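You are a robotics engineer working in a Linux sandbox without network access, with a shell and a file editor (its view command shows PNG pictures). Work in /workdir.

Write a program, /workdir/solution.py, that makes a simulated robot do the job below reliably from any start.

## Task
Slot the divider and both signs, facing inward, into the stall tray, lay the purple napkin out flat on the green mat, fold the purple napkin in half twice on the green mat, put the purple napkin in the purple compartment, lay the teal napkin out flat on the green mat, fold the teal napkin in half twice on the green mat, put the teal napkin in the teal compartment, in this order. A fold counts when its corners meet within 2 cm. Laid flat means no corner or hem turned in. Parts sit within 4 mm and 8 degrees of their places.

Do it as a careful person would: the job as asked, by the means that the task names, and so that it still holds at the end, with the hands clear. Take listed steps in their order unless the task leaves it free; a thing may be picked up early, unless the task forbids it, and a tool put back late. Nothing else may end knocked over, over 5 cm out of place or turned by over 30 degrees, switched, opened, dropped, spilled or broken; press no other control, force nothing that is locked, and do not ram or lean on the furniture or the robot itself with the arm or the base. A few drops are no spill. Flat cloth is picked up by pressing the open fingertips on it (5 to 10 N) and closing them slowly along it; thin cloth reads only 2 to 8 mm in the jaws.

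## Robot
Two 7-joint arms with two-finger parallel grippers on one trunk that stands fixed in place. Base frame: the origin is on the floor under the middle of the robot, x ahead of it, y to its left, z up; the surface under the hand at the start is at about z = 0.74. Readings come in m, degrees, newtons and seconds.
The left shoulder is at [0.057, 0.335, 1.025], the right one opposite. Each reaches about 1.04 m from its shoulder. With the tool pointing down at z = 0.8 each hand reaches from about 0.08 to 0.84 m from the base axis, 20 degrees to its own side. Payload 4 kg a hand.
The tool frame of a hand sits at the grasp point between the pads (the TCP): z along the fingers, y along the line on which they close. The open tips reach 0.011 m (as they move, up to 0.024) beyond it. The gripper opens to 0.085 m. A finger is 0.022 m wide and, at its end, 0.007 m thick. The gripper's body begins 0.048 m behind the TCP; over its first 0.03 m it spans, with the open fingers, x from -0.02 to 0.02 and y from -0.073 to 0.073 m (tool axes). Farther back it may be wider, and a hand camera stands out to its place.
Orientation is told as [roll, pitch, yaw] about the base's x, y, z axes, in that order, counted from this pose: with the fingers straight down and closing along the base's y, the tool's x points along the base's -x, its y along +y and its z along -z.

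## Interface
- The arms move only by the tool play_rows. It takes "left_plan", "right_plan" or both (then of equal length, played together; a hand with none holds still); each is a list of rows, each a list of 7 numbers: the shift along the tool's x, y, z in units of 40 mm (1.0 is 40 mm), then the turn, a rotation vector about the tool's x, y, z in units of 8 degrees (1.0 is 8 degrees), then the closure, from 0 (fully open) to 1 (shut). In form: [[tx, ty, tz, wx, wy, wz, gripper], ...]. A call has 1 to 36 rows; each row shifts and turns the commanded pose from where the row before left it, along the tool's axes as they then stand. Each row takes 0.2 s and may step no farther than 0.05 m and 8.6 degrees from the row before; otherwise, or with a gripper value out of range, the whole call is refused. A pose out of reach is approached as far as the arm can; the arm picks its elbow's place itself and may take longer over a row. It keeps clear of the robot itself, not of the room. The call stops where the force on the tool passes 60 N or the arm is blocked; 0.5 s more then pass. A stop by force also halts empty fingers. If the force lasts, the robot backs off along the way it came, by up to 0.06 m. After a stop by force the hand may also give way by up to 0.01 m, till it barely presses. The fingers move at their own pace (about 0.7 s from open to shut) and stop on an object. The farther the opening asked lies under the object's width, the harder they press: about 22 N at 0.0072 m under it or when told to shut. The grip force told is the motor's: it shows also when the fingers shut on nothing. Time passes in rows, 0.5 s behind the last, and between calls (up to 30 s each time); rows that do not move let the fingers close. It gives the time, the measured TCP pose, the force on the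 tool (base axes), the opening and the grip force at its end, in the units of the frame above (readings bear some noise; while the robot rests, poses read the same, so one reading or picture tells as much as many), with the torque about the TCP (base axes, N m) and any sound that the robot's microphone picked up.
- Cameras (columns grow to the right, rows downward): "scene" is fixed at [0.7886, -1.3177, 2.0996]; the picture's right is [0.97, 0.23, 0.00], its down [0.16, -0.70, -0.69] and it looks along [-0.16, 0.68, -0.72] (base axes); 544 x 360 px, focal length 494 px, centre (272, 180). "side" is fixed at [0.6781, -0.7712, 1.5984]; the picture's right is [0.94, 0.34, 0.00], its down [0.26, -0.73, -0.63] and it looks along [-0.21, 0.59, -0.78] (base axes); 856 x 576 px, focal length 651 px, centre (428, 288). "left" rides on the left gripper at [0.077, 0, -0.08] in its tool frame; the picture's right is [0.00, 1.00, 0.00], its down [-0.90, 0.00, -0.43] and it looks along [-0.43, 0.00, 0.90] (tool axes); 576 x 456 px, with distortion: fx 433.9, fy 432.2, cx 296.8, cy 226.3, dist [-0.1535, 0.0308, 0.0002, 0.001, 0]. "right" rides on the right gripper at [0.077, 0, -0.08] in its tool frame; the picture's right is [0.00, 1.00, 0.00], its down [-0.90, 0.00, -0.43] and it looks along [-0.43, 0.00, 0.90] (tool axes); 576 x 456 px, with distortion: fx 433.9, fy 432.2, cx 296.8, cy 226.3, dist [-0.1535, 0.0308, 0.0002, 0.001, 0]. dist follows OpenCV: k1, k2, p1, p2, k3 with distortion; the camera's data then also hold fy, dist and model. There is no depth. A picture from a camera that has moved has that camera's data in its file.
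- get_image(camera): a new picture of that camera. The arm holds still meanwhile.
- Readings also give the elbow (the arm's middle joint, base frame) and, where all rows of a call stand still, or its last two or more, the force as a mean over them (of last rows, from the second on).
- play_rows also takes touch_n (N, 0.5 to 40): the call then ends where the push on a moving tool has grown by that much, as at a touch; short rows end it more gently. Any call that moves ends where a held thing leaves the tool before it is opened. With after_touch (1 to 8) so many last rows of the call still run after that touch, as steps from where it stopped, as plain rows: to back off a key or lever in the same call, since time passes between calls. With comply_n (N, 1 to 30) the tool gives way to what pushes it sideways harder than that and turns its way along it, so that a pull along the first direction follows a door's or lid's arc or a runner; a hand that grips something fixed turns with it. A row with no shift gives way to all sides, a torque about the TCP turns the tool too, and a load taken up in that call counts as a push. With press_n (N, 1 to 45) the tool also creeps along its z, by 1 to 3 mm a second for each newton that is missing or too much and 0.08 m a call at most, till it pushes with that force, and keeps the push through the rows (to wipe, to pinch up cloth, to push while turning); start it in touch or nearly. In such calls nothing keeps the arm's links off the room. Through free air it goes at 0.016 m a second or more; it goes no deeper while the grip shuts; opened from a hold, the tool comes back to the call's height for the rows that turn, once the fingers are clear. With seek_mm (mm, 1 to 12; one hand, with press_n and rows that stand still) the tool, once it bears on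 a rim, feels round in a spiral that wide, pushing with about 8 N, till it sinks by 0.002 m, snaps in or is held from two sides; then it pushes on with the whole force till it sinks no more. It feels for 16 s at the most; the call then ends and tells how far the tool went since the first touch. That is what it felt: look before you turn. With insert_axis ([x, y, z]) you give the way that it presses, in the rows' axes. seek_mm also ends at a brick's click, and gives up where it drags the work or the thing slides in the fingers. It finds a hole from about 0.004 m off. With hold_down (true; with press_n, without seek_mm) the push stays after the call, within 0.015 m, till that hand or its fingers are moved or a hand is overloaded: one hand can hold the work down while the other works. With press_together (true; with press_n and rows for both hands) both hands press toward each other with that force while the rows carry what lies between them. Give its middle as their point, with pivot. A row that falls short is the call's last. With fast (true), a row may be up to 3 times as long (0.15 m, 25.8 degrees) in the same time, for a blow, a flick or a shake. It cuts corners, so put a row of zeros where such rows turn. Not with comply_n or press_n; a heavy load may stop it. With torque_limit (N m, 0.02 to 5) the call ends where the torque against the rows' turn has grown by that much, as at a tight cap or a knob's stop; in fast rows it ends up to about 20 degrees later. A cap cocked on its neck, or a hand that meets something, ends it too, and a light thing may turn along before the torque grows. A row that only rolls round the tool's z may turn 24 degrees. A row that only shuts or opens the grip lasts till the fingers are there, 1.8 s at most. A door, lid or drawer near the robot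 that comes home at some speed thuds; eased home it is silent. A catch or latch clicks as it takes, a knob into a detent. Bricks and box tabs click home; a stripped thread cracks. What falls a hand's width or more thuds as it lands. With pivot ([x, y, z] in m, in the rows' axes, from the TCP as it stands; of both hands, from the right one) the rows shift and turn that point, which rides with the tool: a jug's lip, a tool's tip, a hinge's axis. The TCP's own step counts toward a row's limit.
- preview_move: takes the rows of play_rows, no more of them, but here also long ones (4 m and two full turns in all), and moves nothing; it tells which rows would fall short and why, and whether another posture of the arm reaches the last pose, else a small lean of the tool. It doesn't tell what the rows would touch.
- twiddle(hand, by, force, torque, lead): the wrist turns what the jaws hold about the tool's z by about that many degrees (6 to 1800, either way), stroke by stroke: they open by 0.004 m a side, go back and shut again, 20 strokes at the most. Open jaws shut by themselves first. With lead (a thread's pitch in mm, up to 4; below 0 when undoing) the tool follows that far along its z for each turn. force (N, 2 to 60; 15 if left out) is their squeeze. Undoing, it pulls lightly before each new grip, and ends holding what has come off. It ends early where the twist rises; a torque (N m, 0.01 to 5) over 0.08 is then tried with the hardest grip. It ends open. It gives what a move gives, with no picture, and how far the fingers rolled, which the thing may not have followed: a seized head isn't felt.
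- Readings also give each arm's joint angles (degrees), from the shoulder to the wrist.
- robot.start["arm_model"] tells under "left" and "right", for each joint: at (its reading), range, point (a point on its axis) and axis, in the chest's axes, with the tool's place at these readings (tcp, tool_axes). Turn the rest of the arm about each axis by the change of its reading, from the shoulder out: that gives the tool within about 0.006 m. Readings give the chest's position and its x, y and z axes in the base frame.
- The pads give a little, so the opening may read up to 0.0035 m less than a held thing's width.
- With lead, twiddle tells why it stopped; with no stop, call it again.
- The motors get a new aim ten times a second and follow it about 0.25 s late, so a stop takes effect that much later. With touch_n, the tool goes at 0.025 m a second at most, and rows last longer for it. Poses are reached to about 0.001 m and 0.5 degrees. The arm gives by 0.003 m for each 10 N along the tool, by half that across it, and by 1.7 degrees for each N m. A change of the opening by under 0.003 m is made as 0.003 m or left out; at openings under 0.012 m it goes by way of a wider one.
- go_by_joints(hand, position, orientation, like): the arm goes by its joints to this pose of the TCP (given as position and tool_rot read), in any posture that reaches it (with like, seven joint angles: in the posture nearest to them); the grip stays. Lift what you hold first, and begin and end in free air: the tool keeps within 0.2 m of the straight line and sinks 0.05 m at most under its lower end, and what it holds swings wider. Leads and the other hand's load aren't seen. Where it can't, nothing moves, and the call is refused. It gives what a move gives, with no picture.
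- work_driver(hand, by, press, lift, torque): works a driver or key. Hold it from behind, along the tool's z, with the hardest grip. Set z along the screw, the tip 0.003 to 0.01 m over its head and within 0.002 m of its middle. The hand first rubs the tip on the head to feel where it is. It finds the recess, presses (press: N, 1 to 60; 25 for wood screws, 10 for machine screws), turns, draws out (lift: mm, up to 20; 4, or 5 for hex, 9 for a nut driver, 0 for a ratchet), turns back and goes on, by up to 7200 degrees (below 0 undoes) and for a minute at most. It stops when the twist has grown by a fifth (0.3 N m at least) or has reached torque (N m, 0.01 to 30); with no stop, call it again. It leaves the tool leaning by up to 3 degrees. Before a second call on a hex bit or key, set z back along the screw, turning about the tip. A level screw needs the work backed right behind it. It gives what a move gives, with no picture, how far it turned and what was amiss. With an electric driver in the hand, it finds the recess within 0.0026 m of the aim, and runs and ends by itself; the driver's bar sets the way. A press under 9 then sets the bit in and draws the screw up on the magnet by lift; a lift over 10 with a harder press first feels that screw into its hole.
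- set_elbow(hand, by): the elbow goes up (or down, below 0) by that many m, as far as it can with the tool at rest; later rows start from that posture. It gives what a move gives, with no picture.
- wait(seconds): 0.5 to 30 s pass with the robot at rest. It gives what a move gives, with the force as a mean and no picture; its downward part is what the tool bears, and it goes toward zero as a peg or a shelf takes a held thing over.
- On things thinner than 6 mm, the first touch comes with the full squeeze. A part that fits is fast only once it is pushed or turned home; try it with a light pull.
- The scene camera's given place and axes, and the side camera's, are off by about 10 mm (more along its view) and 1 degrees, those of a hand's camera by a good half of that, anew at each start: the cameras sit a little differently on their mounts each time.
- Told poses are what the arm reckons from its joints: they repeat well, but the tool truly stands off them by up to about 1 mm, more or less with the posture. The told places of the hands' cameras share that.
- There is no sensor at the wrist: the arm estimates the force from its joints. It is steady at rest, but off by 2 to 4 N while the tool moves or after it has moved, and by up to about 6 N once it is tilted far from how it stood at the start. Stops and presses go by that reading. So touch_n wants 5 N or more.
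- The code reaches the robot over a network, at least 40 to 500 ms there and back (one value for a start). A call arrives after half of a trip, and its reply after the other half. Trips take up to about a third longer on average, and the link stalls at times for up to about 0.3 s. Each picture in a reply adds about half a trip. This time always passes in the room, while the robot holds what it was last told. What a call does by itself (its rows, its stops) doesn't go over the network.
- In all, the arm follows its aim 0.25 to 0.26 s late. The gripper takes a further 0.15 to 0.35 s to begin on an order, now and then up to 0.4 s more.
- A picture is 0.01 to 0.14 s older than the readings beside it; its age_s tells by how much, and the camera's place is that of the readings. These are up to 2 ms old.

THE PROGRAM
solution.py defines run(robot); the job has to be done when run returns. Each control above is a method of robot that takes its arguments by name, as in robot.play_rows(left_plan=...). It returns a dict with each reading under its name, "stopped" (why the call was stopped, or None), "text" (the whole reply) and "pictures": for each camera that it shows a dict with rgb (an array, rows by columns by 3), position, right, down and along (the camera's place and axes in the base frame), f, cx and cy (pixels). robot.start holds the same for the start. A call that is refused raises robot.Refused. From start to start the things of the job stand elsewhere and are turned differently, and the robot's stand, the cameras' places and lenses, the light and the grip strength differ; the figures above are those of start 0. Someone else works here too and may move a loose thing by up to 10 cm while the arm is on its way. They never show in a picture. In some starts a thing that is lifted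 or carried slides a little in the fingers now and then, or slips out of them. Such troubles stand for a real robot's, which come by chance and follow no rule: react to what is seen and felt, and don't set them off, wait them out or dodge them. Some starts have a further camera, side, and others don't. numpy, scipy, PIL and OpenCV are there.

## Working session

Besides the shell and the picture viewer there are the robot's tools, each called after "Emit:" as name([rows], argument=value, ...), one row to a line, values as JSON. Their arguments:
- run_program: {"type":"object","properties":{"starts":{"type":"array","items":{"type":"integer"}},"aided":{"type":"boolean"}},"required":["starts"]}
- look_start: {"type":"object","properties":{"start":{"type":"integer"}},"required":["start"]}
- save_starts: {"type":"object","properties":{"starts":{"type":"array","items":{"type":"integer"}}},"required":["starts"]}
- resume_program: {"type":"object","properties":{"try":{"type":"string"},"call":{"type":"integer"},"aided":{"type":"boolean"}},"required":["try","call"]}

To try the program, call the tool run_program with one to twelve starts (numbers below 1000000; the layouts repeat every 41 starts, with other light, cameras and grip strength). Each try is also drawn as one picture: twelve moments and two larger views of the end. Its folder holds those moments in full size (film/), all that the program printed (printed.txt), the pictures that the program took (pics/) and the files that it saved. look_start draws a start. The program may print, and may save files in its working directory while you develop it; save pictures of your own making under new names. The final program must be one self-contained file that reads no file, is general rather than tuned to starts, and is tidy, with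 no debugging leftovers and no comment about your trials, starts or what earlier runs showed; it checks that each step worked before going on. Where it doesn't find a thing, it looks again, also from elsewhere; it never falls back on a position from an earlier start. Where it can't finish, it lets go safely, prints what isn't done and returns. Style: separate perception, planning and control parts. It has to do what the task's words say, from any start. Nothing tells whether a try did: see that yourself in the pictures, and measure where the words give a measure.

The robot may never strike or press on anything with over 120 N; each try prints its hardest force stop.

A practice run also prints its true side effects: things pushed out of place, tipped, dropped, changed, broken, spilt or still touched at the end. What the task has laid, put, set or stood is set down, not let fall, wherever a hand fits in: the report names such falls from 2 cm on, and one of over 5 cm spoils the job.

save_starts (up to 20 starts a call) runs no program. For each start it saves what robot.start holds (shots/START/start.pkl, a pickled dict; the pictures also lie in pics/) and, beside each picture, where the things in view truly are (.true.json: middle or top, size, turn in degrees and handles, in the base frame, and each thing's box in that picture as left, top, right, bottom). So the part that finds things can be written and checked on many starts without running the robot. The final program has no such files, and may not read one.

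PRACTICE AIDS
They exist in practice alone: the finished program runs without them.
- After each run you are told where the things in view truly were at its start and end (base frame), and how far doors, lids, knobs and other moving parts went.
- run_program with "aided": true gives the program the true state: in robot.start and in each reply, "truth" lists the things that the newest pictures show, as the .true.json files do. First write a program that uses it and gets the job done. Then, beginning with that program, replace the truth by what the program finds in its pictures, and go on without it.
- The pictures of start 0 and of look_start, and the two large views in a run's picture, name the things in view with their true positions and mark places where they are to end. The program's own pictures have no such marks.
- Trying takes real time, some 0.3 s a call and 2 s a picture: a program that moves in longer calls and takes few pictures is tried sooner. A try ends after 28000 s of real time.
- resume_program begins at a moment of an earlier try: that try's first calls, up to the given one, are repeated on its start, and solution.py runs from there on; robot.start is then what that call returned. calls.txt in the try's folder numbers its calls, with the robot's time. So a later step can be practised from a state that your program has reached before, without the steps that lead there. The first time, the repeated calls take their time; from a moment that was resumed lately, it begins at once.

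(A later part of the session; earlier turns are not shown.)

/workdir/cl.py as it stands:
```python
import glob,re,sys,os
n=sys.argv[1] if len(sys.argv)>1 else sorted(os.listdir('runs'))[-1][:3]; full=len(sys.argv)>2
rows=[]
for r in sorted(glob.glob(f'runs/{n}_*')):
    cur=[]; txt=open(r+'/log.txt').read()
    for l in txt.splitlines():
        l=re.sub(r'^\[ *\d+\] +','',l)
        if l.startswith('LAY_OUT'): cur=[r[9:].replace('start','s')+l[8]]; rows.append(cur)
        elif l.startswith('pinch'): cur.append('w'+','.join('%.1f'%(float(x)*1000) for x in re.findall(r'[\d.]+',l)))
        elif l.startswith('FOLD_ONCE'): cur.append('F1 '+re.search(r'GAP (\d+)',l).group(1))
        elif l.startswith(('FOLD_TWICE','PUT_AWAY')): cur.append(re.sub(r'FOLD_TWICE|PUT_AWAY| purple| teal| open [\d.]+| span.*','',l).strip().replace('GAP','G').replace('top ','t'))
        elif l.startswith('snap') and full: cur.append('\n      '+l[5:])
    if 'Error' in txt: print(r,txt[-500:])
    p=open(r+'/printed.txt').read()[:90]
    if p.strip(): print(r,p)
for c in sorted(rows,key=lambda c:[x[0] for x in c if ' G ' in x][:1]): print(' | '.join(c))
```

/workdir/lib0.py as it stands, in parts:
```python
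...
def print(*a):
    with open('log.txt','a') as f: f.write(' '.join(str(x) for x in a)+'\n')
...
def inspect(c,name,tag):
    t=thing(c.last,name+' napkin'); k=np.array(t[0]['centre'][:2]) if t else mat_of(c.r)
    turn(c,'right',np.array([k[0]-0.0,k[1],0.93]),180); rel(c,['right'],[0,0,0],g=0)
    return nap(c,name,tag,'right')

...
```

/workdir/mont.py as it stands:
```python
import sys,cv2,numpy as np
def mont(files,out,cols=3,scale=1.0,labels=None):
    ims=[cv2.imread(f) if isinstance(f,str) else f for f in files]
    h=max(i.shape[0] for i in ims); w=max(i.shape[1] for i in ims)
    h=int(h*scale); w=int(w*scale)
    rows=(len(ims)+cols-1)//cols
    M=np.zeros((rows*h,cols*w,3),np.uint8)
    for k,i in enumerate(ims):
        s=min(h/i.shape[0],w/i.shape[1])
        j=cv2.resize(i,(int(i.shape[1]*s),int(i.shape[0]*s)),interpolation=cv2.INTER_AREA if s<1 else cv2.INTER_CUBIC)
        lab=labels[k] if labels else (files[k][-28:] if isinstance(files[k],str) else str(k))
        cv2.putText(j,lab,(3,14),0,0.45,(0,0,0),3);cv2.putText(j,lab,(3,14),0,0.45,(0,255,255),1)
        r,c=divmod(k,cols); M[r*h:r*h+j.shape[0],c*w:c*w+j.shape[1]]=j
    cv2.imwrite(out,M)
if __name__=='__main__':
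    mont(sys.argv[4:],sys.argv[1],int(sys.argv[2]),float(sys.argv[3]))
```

```bash
cd /workdir; cat src/b_see.py
```

```text
# ======================================================================================
# Perception
# ======================================================================================

# Weights on log(R, G, B) that tell a surface from what lies around it.
GREENER = np.array([-1.0, 1.0, 0.0])
BLUER = np.array([-1.0, 0.0, 1.0])
MORE_PURPLE = np.array([0.0, -1.0, 1.0])
LESS_GREEN = np.array([1.0, -2.0, 1.0])
BRIGHTER = np.ones(3) / 3
DARK_LEVEL = 15.0


class Picture:
    """One picture with the camera's projection, corrected by the camera's true seat on its mount."""

    def __init__(self, data, mount=np.zeros(6), cast=np.zeros(3)):
        self.rgb = np.asarray(data["rgb"], np.float32)
        self.log = (np.log(self.rgb + DARK_LEVEL) - cast).astype(np.float32)
        self.told_place = np.array(data["position"], float)
        self.told_axes = np.array([data["right"], data["down"], data["along"]], float).T
        self.focal = np.array([data["f"], data.get("fy", data["f"])], float)
        self.centre = np.array([data["cx"], data["cy"]], float)
        self.distortion = np.array(data.get("dist", np.zeros(5)), float)
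        self.clear = np.ones(self.rgb.shape[:2], np.uint8)
        self.set_mount(mount)

    def set_mount(self, mount):
        self.place = self.told_place + self.told_axes @ mount[:3]
        self.axes = self.told_axes @ Rotation.from_rotvec(mount[3:]).as_matrix()

    def hide_fingers(self):
        """Leave out the dark shapes that reach in from the lower border of a hand's picture."""
        value = cv2.GaussianBlur(self.rgb, (0, 0), 1.5).max(axis=2)
        half = len(value) // 2
        dark = (value < 0.42 * np.median(value[:half])).astype(np.uint8)
        dark[:half] = 0
        dark = cv2.morphologyEx(dark, cv2.MORPH_OPEN, np.ones((7, 7), np.uint8))
        _, labels = cv2.connectedComponents(dark)
        fingers = np.isin(labels, labels[-1][labels[-1] > 0]).astype(np.uint8)
        self.clear = 1 - cv2.dilate(fingers, np.ones((45, 71), np.uint8))

    def hide(self, points):
        """Leave out what a body with these corners covers."""
        hull = cv2.convexHull(self.project(points).astype(np.int32))
        cv2.fillConvexPoly(self.clear, hull, 0)
        cv2.polylines(self.clear, [hull], True, 0, 30)

    def from_tool(self, points):
        """Base-frame places of points that are given in the tool frame of this camera's hand."""
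        sin, cos = np.sin(np.radians(CAMERA_TILT)), np.cos(np.radians(CAMERA_TILT))
        camera_axes = np.array([[0, 1, 0], [-cos, 0, -sin], [-sin, 0, cos]]).T
        return (points - CAMERA_PLACE) @ camera_axes @ self.told_axes.T + self.told_place

    def project(self, points):
        seen = (points - self.place) @ self.axes
        depth = np.maximum(seen[..., 2], 1e-3)
        x, y = seen[..., 0] / depth, seen[..., 1] / depth
        r2 = np.minimum(x * x + y * y, 1.5)
        k1, k2, p1, p2, k3 = self.distortion
        gain = 1 + r2 * (k1 + r2 * (k2 + r2 * k3))
        bent = np.stack([x * gain + 2 * p1 * x * y + p2 * (r2 + 2 * x * x),
                         y * gain + p1 * (r2 + 2 * y * y) + 2 * p2 * x * y], axis=-1)
        return bent * self.focal + self.centre

    def read(self, pixels, with_fingers=False):
        """Log colours at a grid of pixels, and where they are to be trusted."""
        u, v = pixels[..., 0].astype(np.float32), pixels[..., 1].astype(np.float32)
        clear = np.ones_like(self.clear) if with_fingers else self.clear
        seen = cv2.remap(clear[:-1, :-1], u - 0.5, v - 0.5, cv2.INTER_NEAREST) > 0
        return cv2.remap(self.log, u, v, cv2.INTER_LINEAR, borderMode=cv2.BORDER_REPLICATE), seen


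class TopView:
    """A picture redrawn as a map of a level plane: rows run along the place's x, columns along its y."""

    def __init__(self, picture, place, size, cell, z=TABLE):
        self.place, self.cell = place, cell
        self.xs, self.ys = (np.arange(-round(s / 2 / cell), round(s / 2 / cell) + 1) * cell for s in size)
        x, y = np.meshgrid(self.xs, self.ys, indexing="ij")
        self.points = place.to_base(np.stack([x, y, np.full_like(x, z)], axis=-1))
        self.log, self.seen = picture.read(picture.project(self.points))

    def tints(self):
        """Green over red, blue over green, and brightness."""
        log = cv2.GaussianBlur(self.log, (0, 0), 1.0)
        return log @ GREENER, log @ MORE_PURPLE, log @ BRIGHTER

    def best_match(self, patches, yaws, rim=0.02):
        """Best place and its score (up to 1) for rectangles, each given as (mask, x offset, size)."""
        reach = max(abs(offset) + np.hypot(*size) / 2 for _, offset, size in patches) + 2 * rim
        steps = np.arange(-int(reach / self.cell), int(reach / self.cell) + 1) * self.cell
        grid = np.stack(np.meshgrid(steps, steps, indexing="ij"), axis=-1)
        best = (-np.inf, None)
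        for yaw in yaws:
            own = grid @ turn_about_z(yaw)[:2, :2]
            score = 0
            for mask, offset, size in patches:
                beyond = np.max(np.abs(own - [offset, 0]) - np.array(size) / 2, axis=-1)
                inside = np.clip(0.5 - beyond / self.cell, 0, 1)
                around = (beyond < rim) * (1 - inside)
                kernel = (inside / inside.sum() - 0.5 * around / around.sum()).astype(np.float32)
                field = np.where(self.seen, mask, 0.4).astype(np.float32)
                score = score + cv2.filter2D(field, -1, kernel, borderType=cv2.BORDER_CONSTANT) / len(patches)
            i, j = np.unravel_index(np.argmax(score), score.shape)
            if score[i, j] > best[0]:
                best = (float(score[i, j]), Place(*self.points[i, j, :2], self.place.yaw + yaw))
        return best[1], best[0]


@dataclass
class Marks:
    """Points on the edges or drawn lines of a thing, in its own frame."""
    points: np.ndarray
    along: np.ndarray
    outward: np.ndarray
    weights: np.ndarray

    @staticmethod
    def line(start, end, outward, weights, spacing=0.008):
        start, end = np.array(start, float), np.array(end, float)
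        length = np.linalg.norm(end - start)
        points = np.linspace(start, end, int(length / spacing) + 2)
        return Marks(points, *(np.tile(v, (len(points), 1)) for v in ((end - start) / length, outward, weights)))

    @staticmethod
    def outline(size, z, weights, x=0.0, margin=0.008, spacing=0.008):
        sides = []
        for outward, along, depth, length in ((X, Y, *size), (-X, Y, *size), (Y, X, *size[::-1]), (-Y, X, *size[::-1])):
            middle, half = np.array([x, 0, z]) + outward * depth / 2, along * (length / 2 - margin)
            sides.append(Marks.line(middle - half, middle + half, outward, weights, spacing))
        return Marks.join(sides)

    @staticmethod
    def join(parts):
        return Marks(*(np.concatenate([getattr(p, name) for p in parts])
                       for name in ("points", "along", "outward", "weights")))

    def only(self, keep):
        return Marks(self.points[keep], self.along[keep], self.outward[keep], self.weights[keep])


@dataclass
class Sighting:
    """Where marks were found in a picture, and the direction across them there."""
    picture: Picture
    marks: Marks
    pixels: np.ndarray
    across: np.ndarray
    scale: np.ndarray

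    def misfit(self, to_base):
        """Pixels by which the marks, so placed, lie outside of where they were found."""
        return np.sum((self.picture.project(to_base(self.marks.points)) - self.pixels) * self.across, axis=1)


def sight(picture, marks, to_base, reach, least=0.2, drawn=False, smear=3, with_fingers=False):
    """Search across each mark for the strongest colour step, or for a bright drawn line."""
    pixels = picture.project(to_base(marks.points))
    along = picture.project(to_base(marks.points + 0.001 * marks.along)) - pixels
    along /= np.linalg.norm(along, axis=1, keepdims=True) + 1e-9
    across = along[:, ::-1] * [1, -1]
    scale = np.sum((picture.project(to_base(marks.points + 0.001 * marks.outward)) - pixels) * across, axis=1) / 0.001
    across, scale = across * np.sign(scale)[:, None], np.abs(scale)
    height, width = picture.clear.shape
    keep = np.all((pixels > -40) & (pixels < [width + 40, height + 40]), axis=1) & (scale > 100)
    marks, pixels, along, across, scale = marks.only(keep), pixels[keep], along[keep], across[keep], scale[keep]
    if not keep.any():
        return Sighting(picture, marks, pixels, across, scale)

    flank = 8
    steps = np.arange(-int(2 * reach * scale.max()) - flank - 2, int(2 * reach * scale.max()) + flank + 3) * 0.5
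    line = pixels[:, None] + steps[None, :, None] * across[:, None]
    profile, seen = 0, True
    for shift in range(-smear, smear + 1):
        log, clear = picture.read(line + shift * along[:, None], with_fingers)
        profile, seen = profile + np.einsum("ijk,ik->ij", log, marks.weights) / (2 * smear + 1), seen & clear
    seen = cv2.erode(seen.astype(np.uint8), np.ones((1, 2 * flank + 1), np.uint8), borderValue=0) > 0
    seen &= np.abs(steps) <= reach * scale[:, None] + 0.5
    response = -gaussian_filter1d(profile, 2.0, axis=1, order=2 if drawn else 1, mode="nearest")
    peak = np.clip(np.argmax(np.where(seen, response, -np.inf), axis=1), flank, len(steps) - flank - 1)
    rows = np.arange(len(peak))
    before, top, after = (response[rows, peak + k] for k in (-1, 0, 1))
    inner, outer = profile[rows, peak - flank + 2], profile[rows, peak + flank - 2]
    contrast = profile[rows, peak] - np.maximum(inner, outer) if drawn else inner - outer
    found = seen[rows, peak] & (top >= before) & (top >= after) & (contrast > least)
    offset = steps[peak] + 0.25 * (before - after) / np.minimum(before - 2 * top + after, -1e-9)
    return Sighting(picture, marks.only(found), (pixels + offset[:, None] * across)[found], across[found], scale[found])


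def still_there(picture, marks, place):
    """Whether a thing's edges show where they were seen before."""
    _, in_view = picture.read(picture.project(place.to_base(marks.points))[None])
    return len(sight(picture, marks, place.to_base, 0.004).scale) >= 0.4 * in_view.sum()


def fit_place(picture, marks_at, guess, reaches, least=0.2):
    """Refine a place from edges. Gives it with the number of marks that bear it out both in x and in y."""
    place = guess
    for reach in reaches:
        marks = marks_at(place)
        found = sight(picture, marks, place.to_base, reach, least)
        start = np.array([place.x, place.y, place.yaw])

        def misfit(v):
            return np.r_[found.misfit(Place(*v).to_base), (v - start) * [30, 30, 0.05]]

        fit = least_squares(misfit, start, loss="cauchy", f_scale=max(0.7, 250 * reach), x_scale=[0.001, 0.001, 0.5])
        place = Place(*fit.x)
    agree = np.abs(found.marks.outward[np.abs(fit.fun[:-3]) < 0.001 * found.scale]).sum(axis=0)
    return place, int(min(agree[:2]))


# ---- The mat, and the hand cameras' calibration on it --------------------------------

MAT_TINT = (0.34, -0.16)
MAT_EDGES = Marks.outline(MAT_SIZE, TABLE, BLUER)
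MAT_LINES = Marks.join(
    [Marks.line([i * MAT_GRID, -0.175, TABLE], [i * MAT_GRID, 0.175, TABLE], X, BRIGHTER, 0.051) for i in range(-3, 4)]
    + [Marks.line([-0.125, j * MAT_GRID, TABLE], [0.125, j * MAT_GRID, TABLE], Y, BRIGHTER, 0.051) for j in range(-4, 5)])


def mat_mask(view):
    green, blue, _ = view.tints()
    return (green > 0.14) & (green < 0.55) & (blue < -0.02) & (blue < 0.1 - 0.4 * green)


def find_mat(picture, around, span):
    view = TopView(picture, around, span, 0.005)
    mat, score = view.best_match([(mat_mask(view), 0.0, MAT_SIZE)], np.arange(-20, 21, 2))
    return mat if score > 0.4 else None


def colour_cast(picture, mat):
    """What has to come off this camera's log colours for the mat to show its usual tint."""
    view = TopView(picture, mat, (0.24, 0.24), 0.004)
    green, blue, _ = (np.median(tint[view.seen]) for tint in view.tints())
    return np.array([MAT_TINT[0] - green, 0.0, blue - MAT_TINT[1]])


def finger_marks(opening):
    """The outline of both open fingertips, in the tool frame."""
    tip, edge, lines = 0.0105, 0.0096, []
    for side in (-1, 1):
        pad = side * opening / 2
        lines += [Marks.line([edge, pad + side * 0.0025, tip], [edge, pad + side * 0.0045, tip], Z, -BRIGHTER, 0.0002),
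                  Marks.line([-0.006, pad, tip], [0.006, pad, tip], -side * Y, -BRIGHTER, 0.002),
                  Marks.line([-edge, pad, tip - 0.02], [-edge, pad, tip - 0.005], -side * Y, -BRIGHTER, 0.002)]
    return Marks.join(lines)


DEBUG = {}


def calibrate(turned, close, mat, opening):
    """A hand camera's seat on its mount, and the mat's place.

    `turned` are pictures of the mat between which only the wrist has turned; `close` shows
    the open fingers in front of the mat.
    """
    def mat_to_base(v):
        lean = Rotation.from_rotvec([v[9], v[10], 0]).as_matrix()
        return lambda points: Place(*v[6:9]).to_base((points - TABLE * Z) @ lean.T + TABLE * Z)

    prior = np.r_[np.zeros(6), mat.x, mat.y, mat.yaw, np.zeros(2)]
    doubt = np.array([0.01] * 3 + [0.02] * 3 + [1, 1, 100] + [0.001, 0.001])
    values = prior
    for reach in (0.045, 0.02, 0.008, 0.004, 0.003, 0.002):
        on_mat = [sight(p, MAT_EDGES, mat_to_base(values), reach, 0.35) for p in turned]
        on_tool = []
        if reach < 0.005:
            on_mat += [sight(p, MAT_LINES, mat_to_base(values), reach, 0.025, drawn=True, smear=20) for p in turned]
        if reach < 0.01:
            on_tool = [sight(close, finger_marks(opening), close.from_tool, 0.004, 0.2, with_fingers=True)]

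        def misfit(v):
            for picture in turned + [close]:
                picture.set_mount(v[:6])
            return np.concatenate([s.misfit(mat_to_base(v)) for s in on_mat]
                                  + [s.misfit(close.from_tool) for s in on_tool] + [(v - prior) / doubt])

        values = least_squares(misfit, values, loss="cauchy", f_scale=max(0.6, 150 * reach),
                               x_scale=np.minimum(doubt, [0.01] * 8 + [1] * 3)).x
    agree = np.abs(misfit(values)) < 1.0
    DEBUG.update(on_tool=on_tool, on_mat=on_mat, values=values, errors=np.abs(misfit(values)))
    if agree.sum() < max(250, 0.7 * len(agree)):
        return None
    return values[:6], Place(*values[6:9])


# ---- The tray and the block ----------------------------------------------------------

FELT_WEIGHTS = {"purple": MORE_PURPLE, "teal": BLUER}


def find_tray(picture, around, span):
    view = TopView(picture, around, span, 0.005, TRAY_FLOOR)
    green, blue, _ = view.tints()
    masks = {"purple": (blue > 0.12) & (green < 0), "teal": (green > 0.4) & (green + blue > 0.36)}
    tray, score = view.best_match([(masks[c], FELT_X[c], FELT_SIZE) for c in masks], np.arange(-30, 31, 3), rim=0.012)
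    return tray if score > 0.4 else None


def felt_marks(picture, tray, divided):
    """The felts' outlines as this camera sees them: where a wall hides an edge, that wall's upper edge."""
    eye, parts = tray.to_own(picture.place), []
    near, far, side = TRAY_INSIDE
    for colour, x in FELT_X.items():
        marks = Marks.outline(FELT_SIZE, TRAY_FLOOR, FELT_WEIGHTS[colour], x, margin=0.012, spacing=0.005)
        walls = [(-X, -near, TRAY_RIM), (X, far, TRAY_RIM), (Y, side, TRAY_RIM), (-Y, side, TRAY_RIM)]
        if divided:
            inward = X * np.sign(DIVIDER.seat[0] - x)
            walls.append((inward, inward @ DIVIDER.seat - DIVIDER.size[0] / 2, DIVIDER.seat[2] + DIVIDER.size[2]))
        keep = np.ones(len(marks.points), bool)
        for outward, distance, top in walls:
            crossing = marks.points + (eye - marks.points) * ((top - marks.points[:, 2:]) / (eye[2] - marks.points[:, 2:]))
            hidden = crossing @ outward - distance
            behind = (hidden > 0) & (marks.outward @ outward > 0.5)
            marks.points[behind] = (crossing - hidden[:, None] * outward)[behind]
            keep &= (hidden < -0.003) | (marks.outward @ outward > 0.5)
        parts.append(marks.only(keep))
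    return Marks.join(parts)


def fit_tray(picture, guess, divided):
    tray, support = fit_place(picture, partial(felt_marks, picture, divided=divided), guess, (0.009, 0.004, 0.002), 0.35)
    return tray if support >= 12 else None


def find_block(picture, around, span):
    view = TopView(picture, around, span, 0.003, BLOCK_TOP)
    green, blue, _ = view.tints()
    brown = (green < -0.08) & (blue < -0.02) & (blue - green > -0.03)
    block, score = view.best_match([(brown, 0.0, BLOCK_SIZE)], np.arange(-45, 46, 3), rim=0.015)
    return block if score > 0.5 else None


def block_marks(picture, block):
    """The block's outline against the table: its foot on the sides that face the camera, else its top."""
    marks = Marks.outline(BLOCK_SIZE, BLOCK_TOP, LESS_GREEN * 2.5, margin=0.004, spacing=0.003)
    facing = np.sum((block.to_own(picture.place) - marks.points) * marks.outward, axis=1) > 0
    marks.points[facing, 2] = TABLE
    return marks


def fit_block(picture, guess):
    block, support = fit_place(picture, partial(block_marks, picture), guess, (0.007, 0.004, 0.002))
    return block if support >= 15 else None


# ---- The divider and the signs -------------------------------------------------------

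FLOWER_HEIGHT = 0.045


def sign_offset(picture, place, foot):
    """How far along and above this foot point a sign stands, by the flower on its -x face; None if none shows."""
    y, z = np.meshgrid(np.arange(-0.03, 0.03, 0.0005), np.arange(-0.025, 0.035, 0.0005))
    face = np.stack([np.full_like(y, -0.001), y, z + FLOWER_HEIGHT], axis=-1) + foot
    log, seen = picture.read(picture.project(place.to_base(face)))
    flower = seen & (cv2.GaussianBlur(log @ MORE_PURPLE, (0, 0), 1.5) > 0.2)
    if not 400 < flower.sum() < 2000:
        return None
    return np.array([y[flower].mean(), z[flower].mean()])


def divider_rise(picture, tray):
    """How high the divider's ends stand over their places, by how much purple felt it hides from the teal side."""
    x, top, rises = DIVIDER.seat[0] - DIVIDER.size[0] / 2, DIVIDER.seat[2] + DIVIDER.size[2], []
    for side in (-1, 1):
        marks = Marks.line([x, side * 0.02, top], [x, side * 0.065, top], Z, -MORE_PURPLE, 0.003)
        edge = sight(picture, marks, tray.to_base, 0.05, 0.3)
        if len(edge.scale) < 5:
            return None
        rises.append(-np.median(edge.misfit(tray.to_base) / edge.scale))
    return np.array(rises)


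# ---- The napkins ---------------------------------------------------------------------

CLOTH_WEIGHTS = {"purple": MORE_PURPLE + 0.3 * BRIGHTER, "teal": BLUER + 0.5 * BRIGHTER}


def cloth_mask(view, colour, tray):
    """Where this napkin lies outside the tray, its print included."""
    green, blue, _ = view.tints()
    if colour == "purple":
        mask = (blue > 0.08) & (green < 0.05)
    else:
        mask = (green > 0.12) & (blue + 0.3 * green > MAT_TINT[1] + 0.3 * MAT_TINT[0] + 0.075)
    in_tray = np.all(np.abs(tray.to_own(view.points)[..., :2]) < np.array(TRAY_SIZE) / 2 + 0.01, axis=-1)
    return mask & ~in_tray & view.seen


def find_napkin(picture, colour, tray, around, span):
    view = TopView(picture, around, span, 0.004)
    napkin, score = view.best_match([(cloth_mask(view, colour, tray), 0.0, (NAPKIN, NAPKIN))], np.arange(-44, 45, 2), 0.015)
    return napkin if score > 0.5 else None


def hem_marks(colour):
    return Marks.outline((NAPKIN, NAPKIN), TABLE, CLOTH_WEIGHTS[colour], spacing=0.005)


def fit_napkin(picture, guess, colour):
    napkin, support = fit_place(picture, lambda _: hem_marks(colour), guess, (0.008, 0.005, 0.004), 0.2)
    return napkin if support >= 15 else None


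def hem_stray(picture, colour, napkin):
    """How far a napkin's hems stray from a flat square."""
    hems = sight(picture, hem_marks(colour), napkin.to_base, 0.03, 0.2)
    return float(np.percentile(np.abs(hems.misfit(napkin.to_base) / hems.scale), 90))


def midline_point(picture, colour, napkin, y):
    """The point halfway between the two hems, at this y of a flat napkin."""
    middle = 0.0
    for side in (-1, 1):
        marks = Marks.line([side * NAPKIN / 2, y - 0.03, TABLE], [side * NAPKIN / 2, y + 0.015, TABLE], side * X,
                           CLOTH_WEIGHTS[colour], 0.003)
        hem = sight(picture, marks, napkin.to_base, 0.007, 0.2)
        if len(hem.scale) >= 5:
            middle -= side * np.median(hem.misfit(napkin.to_base) / hem.scale) / 2
    return napkin.at(middle, y)


class Packet:
    """The outline of a folded napkin, measured in the frame of `place`."""

    def __init__(self, view, mask):
        mask = cv2.morphologyEx(mask.astype(np.uint8), cv2.MORPH_OPEN, np.ones((5, 5), np.uint8))
        outlines, _ = cv2.findContours(mask, cv2.RETR_EXTERNAL, cv2.CHAIN_APPROX_NONE)
        if not outlines:
            raise Trouble("the napkin is not to be seen")
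        self.mask = cv2.drawContours(np.zeros_like(mask), [max(outlines, key=cv2.contourArea)], 0, 1, -1) > 0
        self.view, self.place = view, view.place
        self.area = self.mask.sum() * view.cell ** 2
        self.whole = bool(view.seen[cv2.dilate(self.mask.astype(np.uint8), np.ones((5, 5), np.uint8)) > 0].all())
        self.middle = view.points[self.mask].mean(axis=0)

    def span_x(self, y, half=0.012):
        """Near and far end of the cloth along the line at this y."""
        return self._span(self.mask.T, self.view.ys, self.view.xs, y, half)

    def span_y(self, x, half=0.012):
        return self._span(self.mask, self.view.xs, self.view.ys, x, half)

    def _span(self, mask, lines, steps, at, half):
        rows = mask[(np.abs(lines - at) <= half) & mask.any(axis=1)]
        if not len(rows):
            raise Trouble("the napkin is not where its outline should be")
        return (float(np.median(steps[rows.argmax(axis=1)])) - self.view.cell / 2,
                float(np.median(steps[::-1][rows[:, ::-1].argmax(axis=1)])) + self.view.cell / 2)


def packet_on_mat(picture, colour, tray, around):
    """A folded napkin, in a frame at its middle whose y runs along its long hems."""
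    def outline(place):
        view = TopView(picture, place, (0.36, 0.44), 0.001, TABLE + 0.001)
        return Packet(view, cloth_mask(view, colour, tray))

    packet = outline(around)
    packet = outline(Place(*packet.middle[:2], around.yaw))
    base = 0.32 * np.ptp(packet.span_y(0.0))
    slope = (packet.span_x(-base)[0] - packet.span_x(base)[0]) / (2 * base)
    return outline(Place(*packet.middle[:2], around.yaw + np.degrees(np.arctan(slope))))


def packet_in_tray(picture, colour, tray):
    view = TopView(picture, tray.shifted(COMPARTMENT_X[colour]), (0.18, 0.176), 0.001, TRAY_FLOOR + 0.003)
    green, blue, _ = view.tints()
    if colour == "purple":
        mask = (blue > 0.08) & (blue < 0.4)
    else:
        mask = (green > 0.12) & (green < 0.62) & (blue > -0.12)
    return Packet(view, mask & view.seen)
```

```bash
cd /workdir; cat vc.py; cat v27.py; python cl.py 027 | head -40; ls runs/027_start13/ | head -80
```

```text
HELP=True
def cloth_only():
    def fit(s,part):
        if s.bench.tray is None: s.bench.locate_tray('right')
    Fitter.fit=fit
    Folder._check_packet=lambda s,size:None
def pick(s,names): return names[(STARTS.index(D.start)*2+(s.colour=='teal')+STARTS.index(D.start)*2//len(names))%len(names)]
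def rewrap(fn,g):
    def w(s):
        D.tag=s.colour+' '+fn
        try: g(s)
        finally: log(fn.upper(),getattr(s,'v',''),s.colour,corners(s.colour))
    setattr(Folder,fn,w)
def snap(s,what,cam='right'):
    s.cameras.picture(cam); t=true(s.colour+' napkin')
    if t:
        k=np.array(t['own_corners'])*1000; tip=s.arms.pose('right').tips*1000
        log('  snap',what,D.pic[:3],' '.join('(%d,%d,%d)'%tuple(np.round(p)) for p in k-k.mean(0)),'mid',np.round(k.mean(0)-tip))
def lay_down(self, paths):
    for stage, step in enumerate((0.015, 0.02, 0.012, 0.007, 0.03)[:len(paths["right"])]):
        if stage==0 and len(paths)==1: snap(self,'pinched')
        self.arms.move({hand: path[stage] for hand, path in paths.items()}, step=step)
        if len(paths)==1 and stage in(1,2): snap(self,['','hang','laid'][stage],'right')
def pick2(s,names,other): return names[(STARTS.index(D.start)*2+(s.colour=='teal'))//len(other)%len(names)]
def pick1(s,names): return names[(STARTS.index(D.start)*2+(s.colour=='teal'))%len(names)]
def put_away(self):
    bench,arms=self.bench,self.arms
    place = self.packet.place; x = self.packet.span_x(0.03)[0] + 0.063; edge=self.packet.span_y(x)[0]; w=0.04; self.v='a'
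    pinch = Pose.tips_at(place.at(x, edge-0.008+w/2), place.yaw + 180, opening=w)
    arms.travel({"right": pinch.moved(0.04 * Z)}); arms.press_on_table({"right": pinch}, 10); arms.pinch(['right'],10,0.085)
    self._lay_down({"right": stow_path(pinch, bench.tray, self.colour)})
    bench.look("right", bench.tray.at(COMPARTMENT_X[self.colour]), 180.0, 0.3)
STARTS=[1,2,3,4,5,6,7,8,13,15,16,37]
def fold_twice(self):
    v=self.v=pick(self,'PQRS')
    place, mat, arms = self.packet.place, self.bench.mat, self.arms; R=['right']; f=20
    near,far=self.packet.span_x(0.0); x=near+0.063
    y = np.mean(self.packet.span_y(x - 0.025)) + SECOND_BIAS
    at=lambda x,w:Pose.tips_at(place.at(x, y), place.yaw + 180, opening=w)
    w0={'P':.057,'Q':.057,'R':.057,'S':.030}[v]; first=at(x if v=='P' else far-0.018,w0)
    arms.travel({"right": first.moved(0.04 * Z)})
    eye=Pose(place.at(near-0.045,y,0.777),10.0,-20*X,FULL_OPENING)
    arms.go('left',replace(eye,point=eye.point+[0,0.15,0.12],lean=UPRIGHT),eye.moved(0.03*Z),eye)
    arms.press_on_table({"right": first}, f); total=w0
    if v=='R':
        h=arms.pose('right'); arms.go('right',h,h,*[h.opened(0.047)]*4,press_n=f)
        arms.shift(R,0.04*Z,step=0.01); pinch=at(x,0.057); total=0.067; arms.go('right',pinch.moved(0.04*Z))
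        snap(self,'seed','left'); arms.press_on_table({"right": pinch}, f); arms.pinch(R,f,0.085)
    else: arms.pinch(R, f, 0.085)
    if v in 'QS':
        snap(self,'seed','left'); w=0.03 if v=='Q' else 0.057; total=0.07 if v=='Q' else 0.085
        arms.shift(R,0.008*Z); arms.stay(R,opening=w); pinch=at(x,w)
        arms.go('right',pinch.moved(0.006*Z),step=0.015); snap(self,'slid','left')
        arms.stay(R,5,press_n=f); arms.pinch(R,f,0.085)
    snap(self,'pinched','left')
    pinch=at(x,total); path=fold_path(pinch, np.zeros(3), mat.at(0.03, 0.17), -mat.axes[:, 1], mat.yaw + 180, 30)
    arms.go('right',at(x,0.0).moved(0.03*Z),step=0.015); snap(self,'raised','left')
    arms.go('left',eye.moved([0,0.1,0.08]),replace(eye,point=eye.point+[0.05,0.3,0.15],lean=UPRIGHT)); self.bench.rest('left')
    self._lay_down({"right": path})
    self._look_at_packet(mat.shifted(0.04, -0.01))
def variant(robot):
    cloth_only(); rewrap('fold_twice',fold_twice); rewrap('put_away',put_away); globals()['EMPTY_WIDTH']=0.0006
runs/027_start8 Stopped: the right hand does not get to where it is sent. Not done: fold the teal napkin i
s1p | w1.7,2.0 | F1 3 | w5.9 | P (-24,-24,0) (-13,-13,0) (5,16,0) (33,21,0) t26 G 73 | w1.7 | a (-50,-38,6) (-33,-22,5) (14,27,37) (68,32,36) t39 G 141
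s13p | w1.6,2.0 | F1 4 | w2.3 | P (0,1,1) (0,-3,0) (1,2,0) (0,0,1) t17 G 6 | w2.0 | a (-2,0,7) (1,-2,5) (0,2,6) (0,0,6) t24 G 5
s37t | w1.9,1.9 | F1 1 | w1.9 | P (0,1,1) (-1,-4,0) (0,0,0) (1,3,1) t21 G 7 | w1.9 | a (0,0,7) (0,-3,5) (-1,0,6) (3,2,6) t25 G 7
s4t | w1.9,1.9 | F1 1 | w4.0 | P (0,-2,2) (-8,-6,0) (-2,3,1) (11,5,1) t26 G 23 | w1.9 | a (1,-2,7) (-11,-8,5) (-5,5,6) (15,5,6) t33 G 30
s6p | w3.2,1.6 | F1 7 | w3.7 | P (3,-2,1) (1,1,0) (-2,4,1) (-2,-3,1) t19 G 7 | w2.1 | a (2,-1,7) (3,3,5) (-3,2,6) (-2,-4,6) t33 G 10
s7t | w1.7,1.7 | F1 2 | w2.4 | P (-3,-8,2) (2,4,0) (-2,7,1) (4,-4,1) t22 G 16 | w1.9 | a (-10,-16,6) (4,6,5) (-3,11,6) (9,0,6) t35 G 28
s1t | w1.7,2.0 | F1 1 | w2.0 | w2.0 | Q (-19,8,0) (13,-7,4) (4,-1,0) (0,-1,3) t37 G 36 | w2.5 | a (-22,-6,7) (18,0,5) (2,4,5) (0,1,5) t45 G 41
s13t | w1.6,2.0 | F1 2 | w4.0 | w2.3 | Q (-10,0,6) (7,-6,0) (2,2,0) (0,3,0) t41 G 19 | w2.3 | a (-13,-7,14) (13,0,5) (0,3,5) (0,3,6) t36 G 29
s16p | w1.9,1.7 | F1 2 | w2.9 | w1.9 | Q (-21,15,6) (12,-17,37) (22,-12,44) (-14,13,16) t49 G 64 | w1.9 | a (-20,-1,10) (14,3,30) (20,-5,41) (-13,3,20) t54 G 51
s3p | w2.0,1.5 | F1 3 | w2.7 | w3.2 | Q (2,4,10) (-3,-16,0) (0,6,0) (2,5,1) t41 G 24 | w2.0 | a (-5,-7,9) (3,0,5) (0,4,5) (2,3,7) t39 G 12
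s6t | w2.1,2.1 | F1 1 | w2.8 | w2.1 | Q (-7,2,6) (2,-15,0) (-4,5,6) (10,6,12) t25 G 26 | w2.1 | a (-12,-4,18) (6,-5,5) (-4,3,21) (9,7,21) t30 G 25
s8p | w1.4,1.4 | F1 3 | w2.9 | w2.9 | Q (1,5,10) (-6,-20,0) (0,8,0) (4,5,1) t40 G 28 | w1.4 | a (-17,-6,13) (-21,-27,5) (16,16,28) (21,16,27) t50 G 65
s15p | w1.6,2.0 | F1 7 | w2.0 | R (-1,0,1) (-3,-6,0) (3,2,1) (1,4,1) t21 G 12 | w1.6 | a (-6,-6,6) (-3,-4,5) (0,3,5) (9,8,6) t22 G 21
s16t | w1.9,1.9 | F1 1 | w1.9 | R (-3,-5,2) (-1,-2,0) (-1,3,1) (5,4,1) t29 G 13 | w1.9 | a (-6,-9,6) (2,-1,5) (-3,3,6) (7,6,6) t31 G 21
s2p | w1.6,2.0 | F1 1 | w2.3 | R (-2,-3,1) (-1,0,0) (-2,1,1) (5,2,1) t18 G 9 | w2.0 | a (-3,-5,7) (0,1,5) (-2,1,6) (6,3,6) t26 G 12
s3t | w1.5,2.0 | F1 1 | w2.7 | R (-8,-11,1) (3,4,0) (4,8,0) (1,-1,1) t21 G 23 | w2.0 | a (-9,-13,7) (5,7,5) (2,7,6) (2,-2,6) t29 G 25
s5p | w1.6,1.6 | F1 3 | w2.4 | R (-4,-3,2) (1,-1,0) (4,4,1) (0,0,1) t24 G 12 | w2.0 | a (-6,-4,7) (3,0,5) (0,3,6) (2,1,6) t23 G 11
s8t | w1.4,1.4 | F1 4 | w3.2 | R (5,108,1) (-6,-104,1) (-2,-109,0) (3,105,0) t45 G 6
s15t | w2.0,1.6 | F1 1 | w1.6 | w2.0 | S (-11,-2,23) (-25,-18,2) (-16,13,0) (55,8,4) t37 G 85 | w2.0 | a (-6,-6,26) (-34,-7,8) (-16,14,5) (58,-2,8) t36 G 93
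s2t | w2.0,1.6 | F1 2 | w3.1 | w2.0 | S (-9,5,20) (-5,-12,0) (11,-3,0) (3,10,1) t44 G 29 | w2.0 | a (-10,-8,11) (11,-9,5) (-1,6,5) (1,11,5) t34 G 23
s37p | w1.9,1.6 | F1 3 | w1.6 | w1.9 | S (-11,11,3) (-9,-16,2) (8,0,0) (12,4,2) t33 G 30 | w1.9 | a (-17,6,10) (3,-12,6) (5,0,5) (7,5,7) t42 G 27
s4p | w1.9,1.5 | F1 7 | w1.9 | w2.5 | S (-8,-2,1) (-2,-2,0) (0,-1,0) (10,5,0) t28 G 19 | w1.9 | a (-13,-11,5) (2,1,5) (1,1,6) (10,7,5) t34 G 30
s5t | w1.6,2.0 | F1 1 | w4.4 | w2.0 | S (-52,1,0) (-17,-16,0) (53,10,0) (17,5,8) t28 G 106 | w1.6 | a (-80,-46,5) (-36,-17,5) (67,41,26) (48,21,44) t58 G 173
s7p | w1.7,1.9 | F1 1 | w3.6 | w1.9 | S (-25,8,0) (-13,-6,0) (24,-17,3) (15,14,0) t42 G 56 | w1.7 | a (-87,-31,5) (-38,-30,5) (57,27,32) (67,34,31) t52 G 170
001_sc_set_up.pkl
001_sc_set_up.png
005_le_calibrate.pkl
005_le_calibrate.png
007_le_calibrate.pkl
007_le_calibrate.png
009_le_calibrate.pkl
009_le_calibrate.png
011_le_calibrate.pkl
011_le_calibrate.png
013_le_calibrate.pkl
013_le_calibrate.png
016_ri_calibrate.pkl
016_ri_calibrate.png
018_ri_calibrate.pkl
018_ri_calibrate.png
020_ri_calibrate.pkl
020_ri_calibrate.png
022_ri_calibrate.pkl
022_ri_calibrate.png
024_ri_calibrate.pkl
024_ri_calibrate.png
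025_sc_leads.pkl
025_sc_leads.png
027_ri_locate_tray.pkl
027_ri_locate_tray.png
028_sc_leads.pkl
028_sc_leads.png
031_le_look_at_napkin.pkl
031_le_look_at_napkin.png
033_le_undisturbed.pkl
033_le_undisturbed.png
039_le_look_at_napkin.pkl
039_le_look_at_napkin.png
041_le_pinch_middle_line.pkl
041_le_pinch_middle_line.png
043_ri_pinch_middle_line.pkl
043_ri_pinch_middle_line.png
045_le_undisturbed.pkl
045_le_undisturbed.png
046_ri_undisturbed.pkl
046_ri_undisturbed.png
057_ri_look_at_packet.pkl
057_ri_look_at_packet.png
064_le_snap.pkl
064_le_snap.png
066_le_snap.pkl
066_le_snap.png
075_ri_look_at_packet.pkl
075_ri_look_at_packet.png
085_ri_put_away.pkl
085_ri_put_away.png
086_sc_leads.pkl
086_sc_leads.png
089_le_look_at_napkin.pkl
089_le_look_at_napkin.png
091_le_look_at_napkin.pkl
091_le_look_at_napkin.png
093_le_undisturbed.pkl
093_le_undisturbed.png
099_le_look_at_napkin.pkl
099_le_look_at_napkin.png
101_le_undisturbed.pkl
101_le_undisturbed.png
107_le_look_at_napkin.pkl
107_le_look_at_napkin.png
109_le_pinch_middle_line.pkl
109_le_pinch_middle_line.png
111_ri_pinch_middle_line.pkl
111_ri_pinch_middle_line.png
113_le_undisturbed.pkl
113_le_undisturbed.png
114_ri_undisturbed.pkl
114_ri_undisturbed.png
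125_ri_look_at_packet.pkl
125_ri_look_at_packet.png
132_le_snap.pkl
132_le_snap.png
136_le_snap.pkl
136_le_snap.png
```

```bash
cd /workdir; python - <<'E'
import glob
from mont import mont
fs=[]
for s,i in ((13,slice(0,2)),(37,slice(-2,None)),(6,slice(0,2)),(1,slice(0,2)),(4,slice(-2,None)),(7,slice(-2,None))):
    f=sorted(glob.glob(f'runs/027_start{s}/*_le_snap.png'))[i]; print(f); fs+=f
import inspect; print(inspect.getsource(mont))
E
```

```text
['runs/027_start13/064_le_snap.png', 'runs/027_start13/066_le_snap.png']
['runs/027_start37/137_le_snap.png', 'runs/027_start37/139_le_snap.png']
['runs/027_start6/065_le_snap.png', 'runs/027_start6/067_le_snap.png']
['runs/027_start1/064_le_snap.png', 'runs/027_start1/066_le_snap.png']
['runs/027_start4/143_le_snap.png', 'runs/027_start4/145_le_snap.png']
['runs/027_start7/137_le_snap.png', 'runs/027_start7/139_le_snap.png']
def mont(files,out,cols=3,scale=1.0,labels=None):
    ims=[cv2.imread(f) if isinstance(f,str) else f for f in files]
    h=max(i.shape[0] for i in ims); w=max(i.shape[1] for i in ims)
    h=int(h*scale); w=int(w*scale)
    rows=(len(ims)+cols-1)//cols
    M=np.zeros((rows*h,cols*w,3),np.uint8)
    for k,i in enumerate(ims):
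        s=min(h/i.shape[0],w/i.shape[1])
        j=cv2.resize(i,(int(i.shape[1]*s),int(i.shape[0]*s)),interpolation=cv2.INTER_AREA if s<1 else cv2.INTER_CUBIC)
        lab=labels[k] if labels else (files[k][-28:] if isinstance(files[k],str) else str(k))
        cv2.putText(j,lab,(3,14),0,0.45,(0,0,0),3);cv2.putText(j,lab,(3,14),0,0.45,(0,255,255),1)
        r,c=divmod(k,cols); M[r*h:r*h+j.shape[0],c*w:c*w+j.shape[1]]=j
    cv2.imwrite(out,M)
```

```bash
cd /workdir; python - <<'E'
import glob
from mont import mont
fs=[]
for s,i in ((13,slice(0,2)),(37,slice(-2,None)),(6,slice(0,2)),(1,slice(0,2)),(4,slice(-2,None)),(7,slice(-2,None))):
    f=sorted(glob.glob(f'runs/027_start{s}/*_le_snap.png'))[i]; fs+=f
mont(fs,'v/a.png',4,0.8)
E
```

```text
(no output)
```

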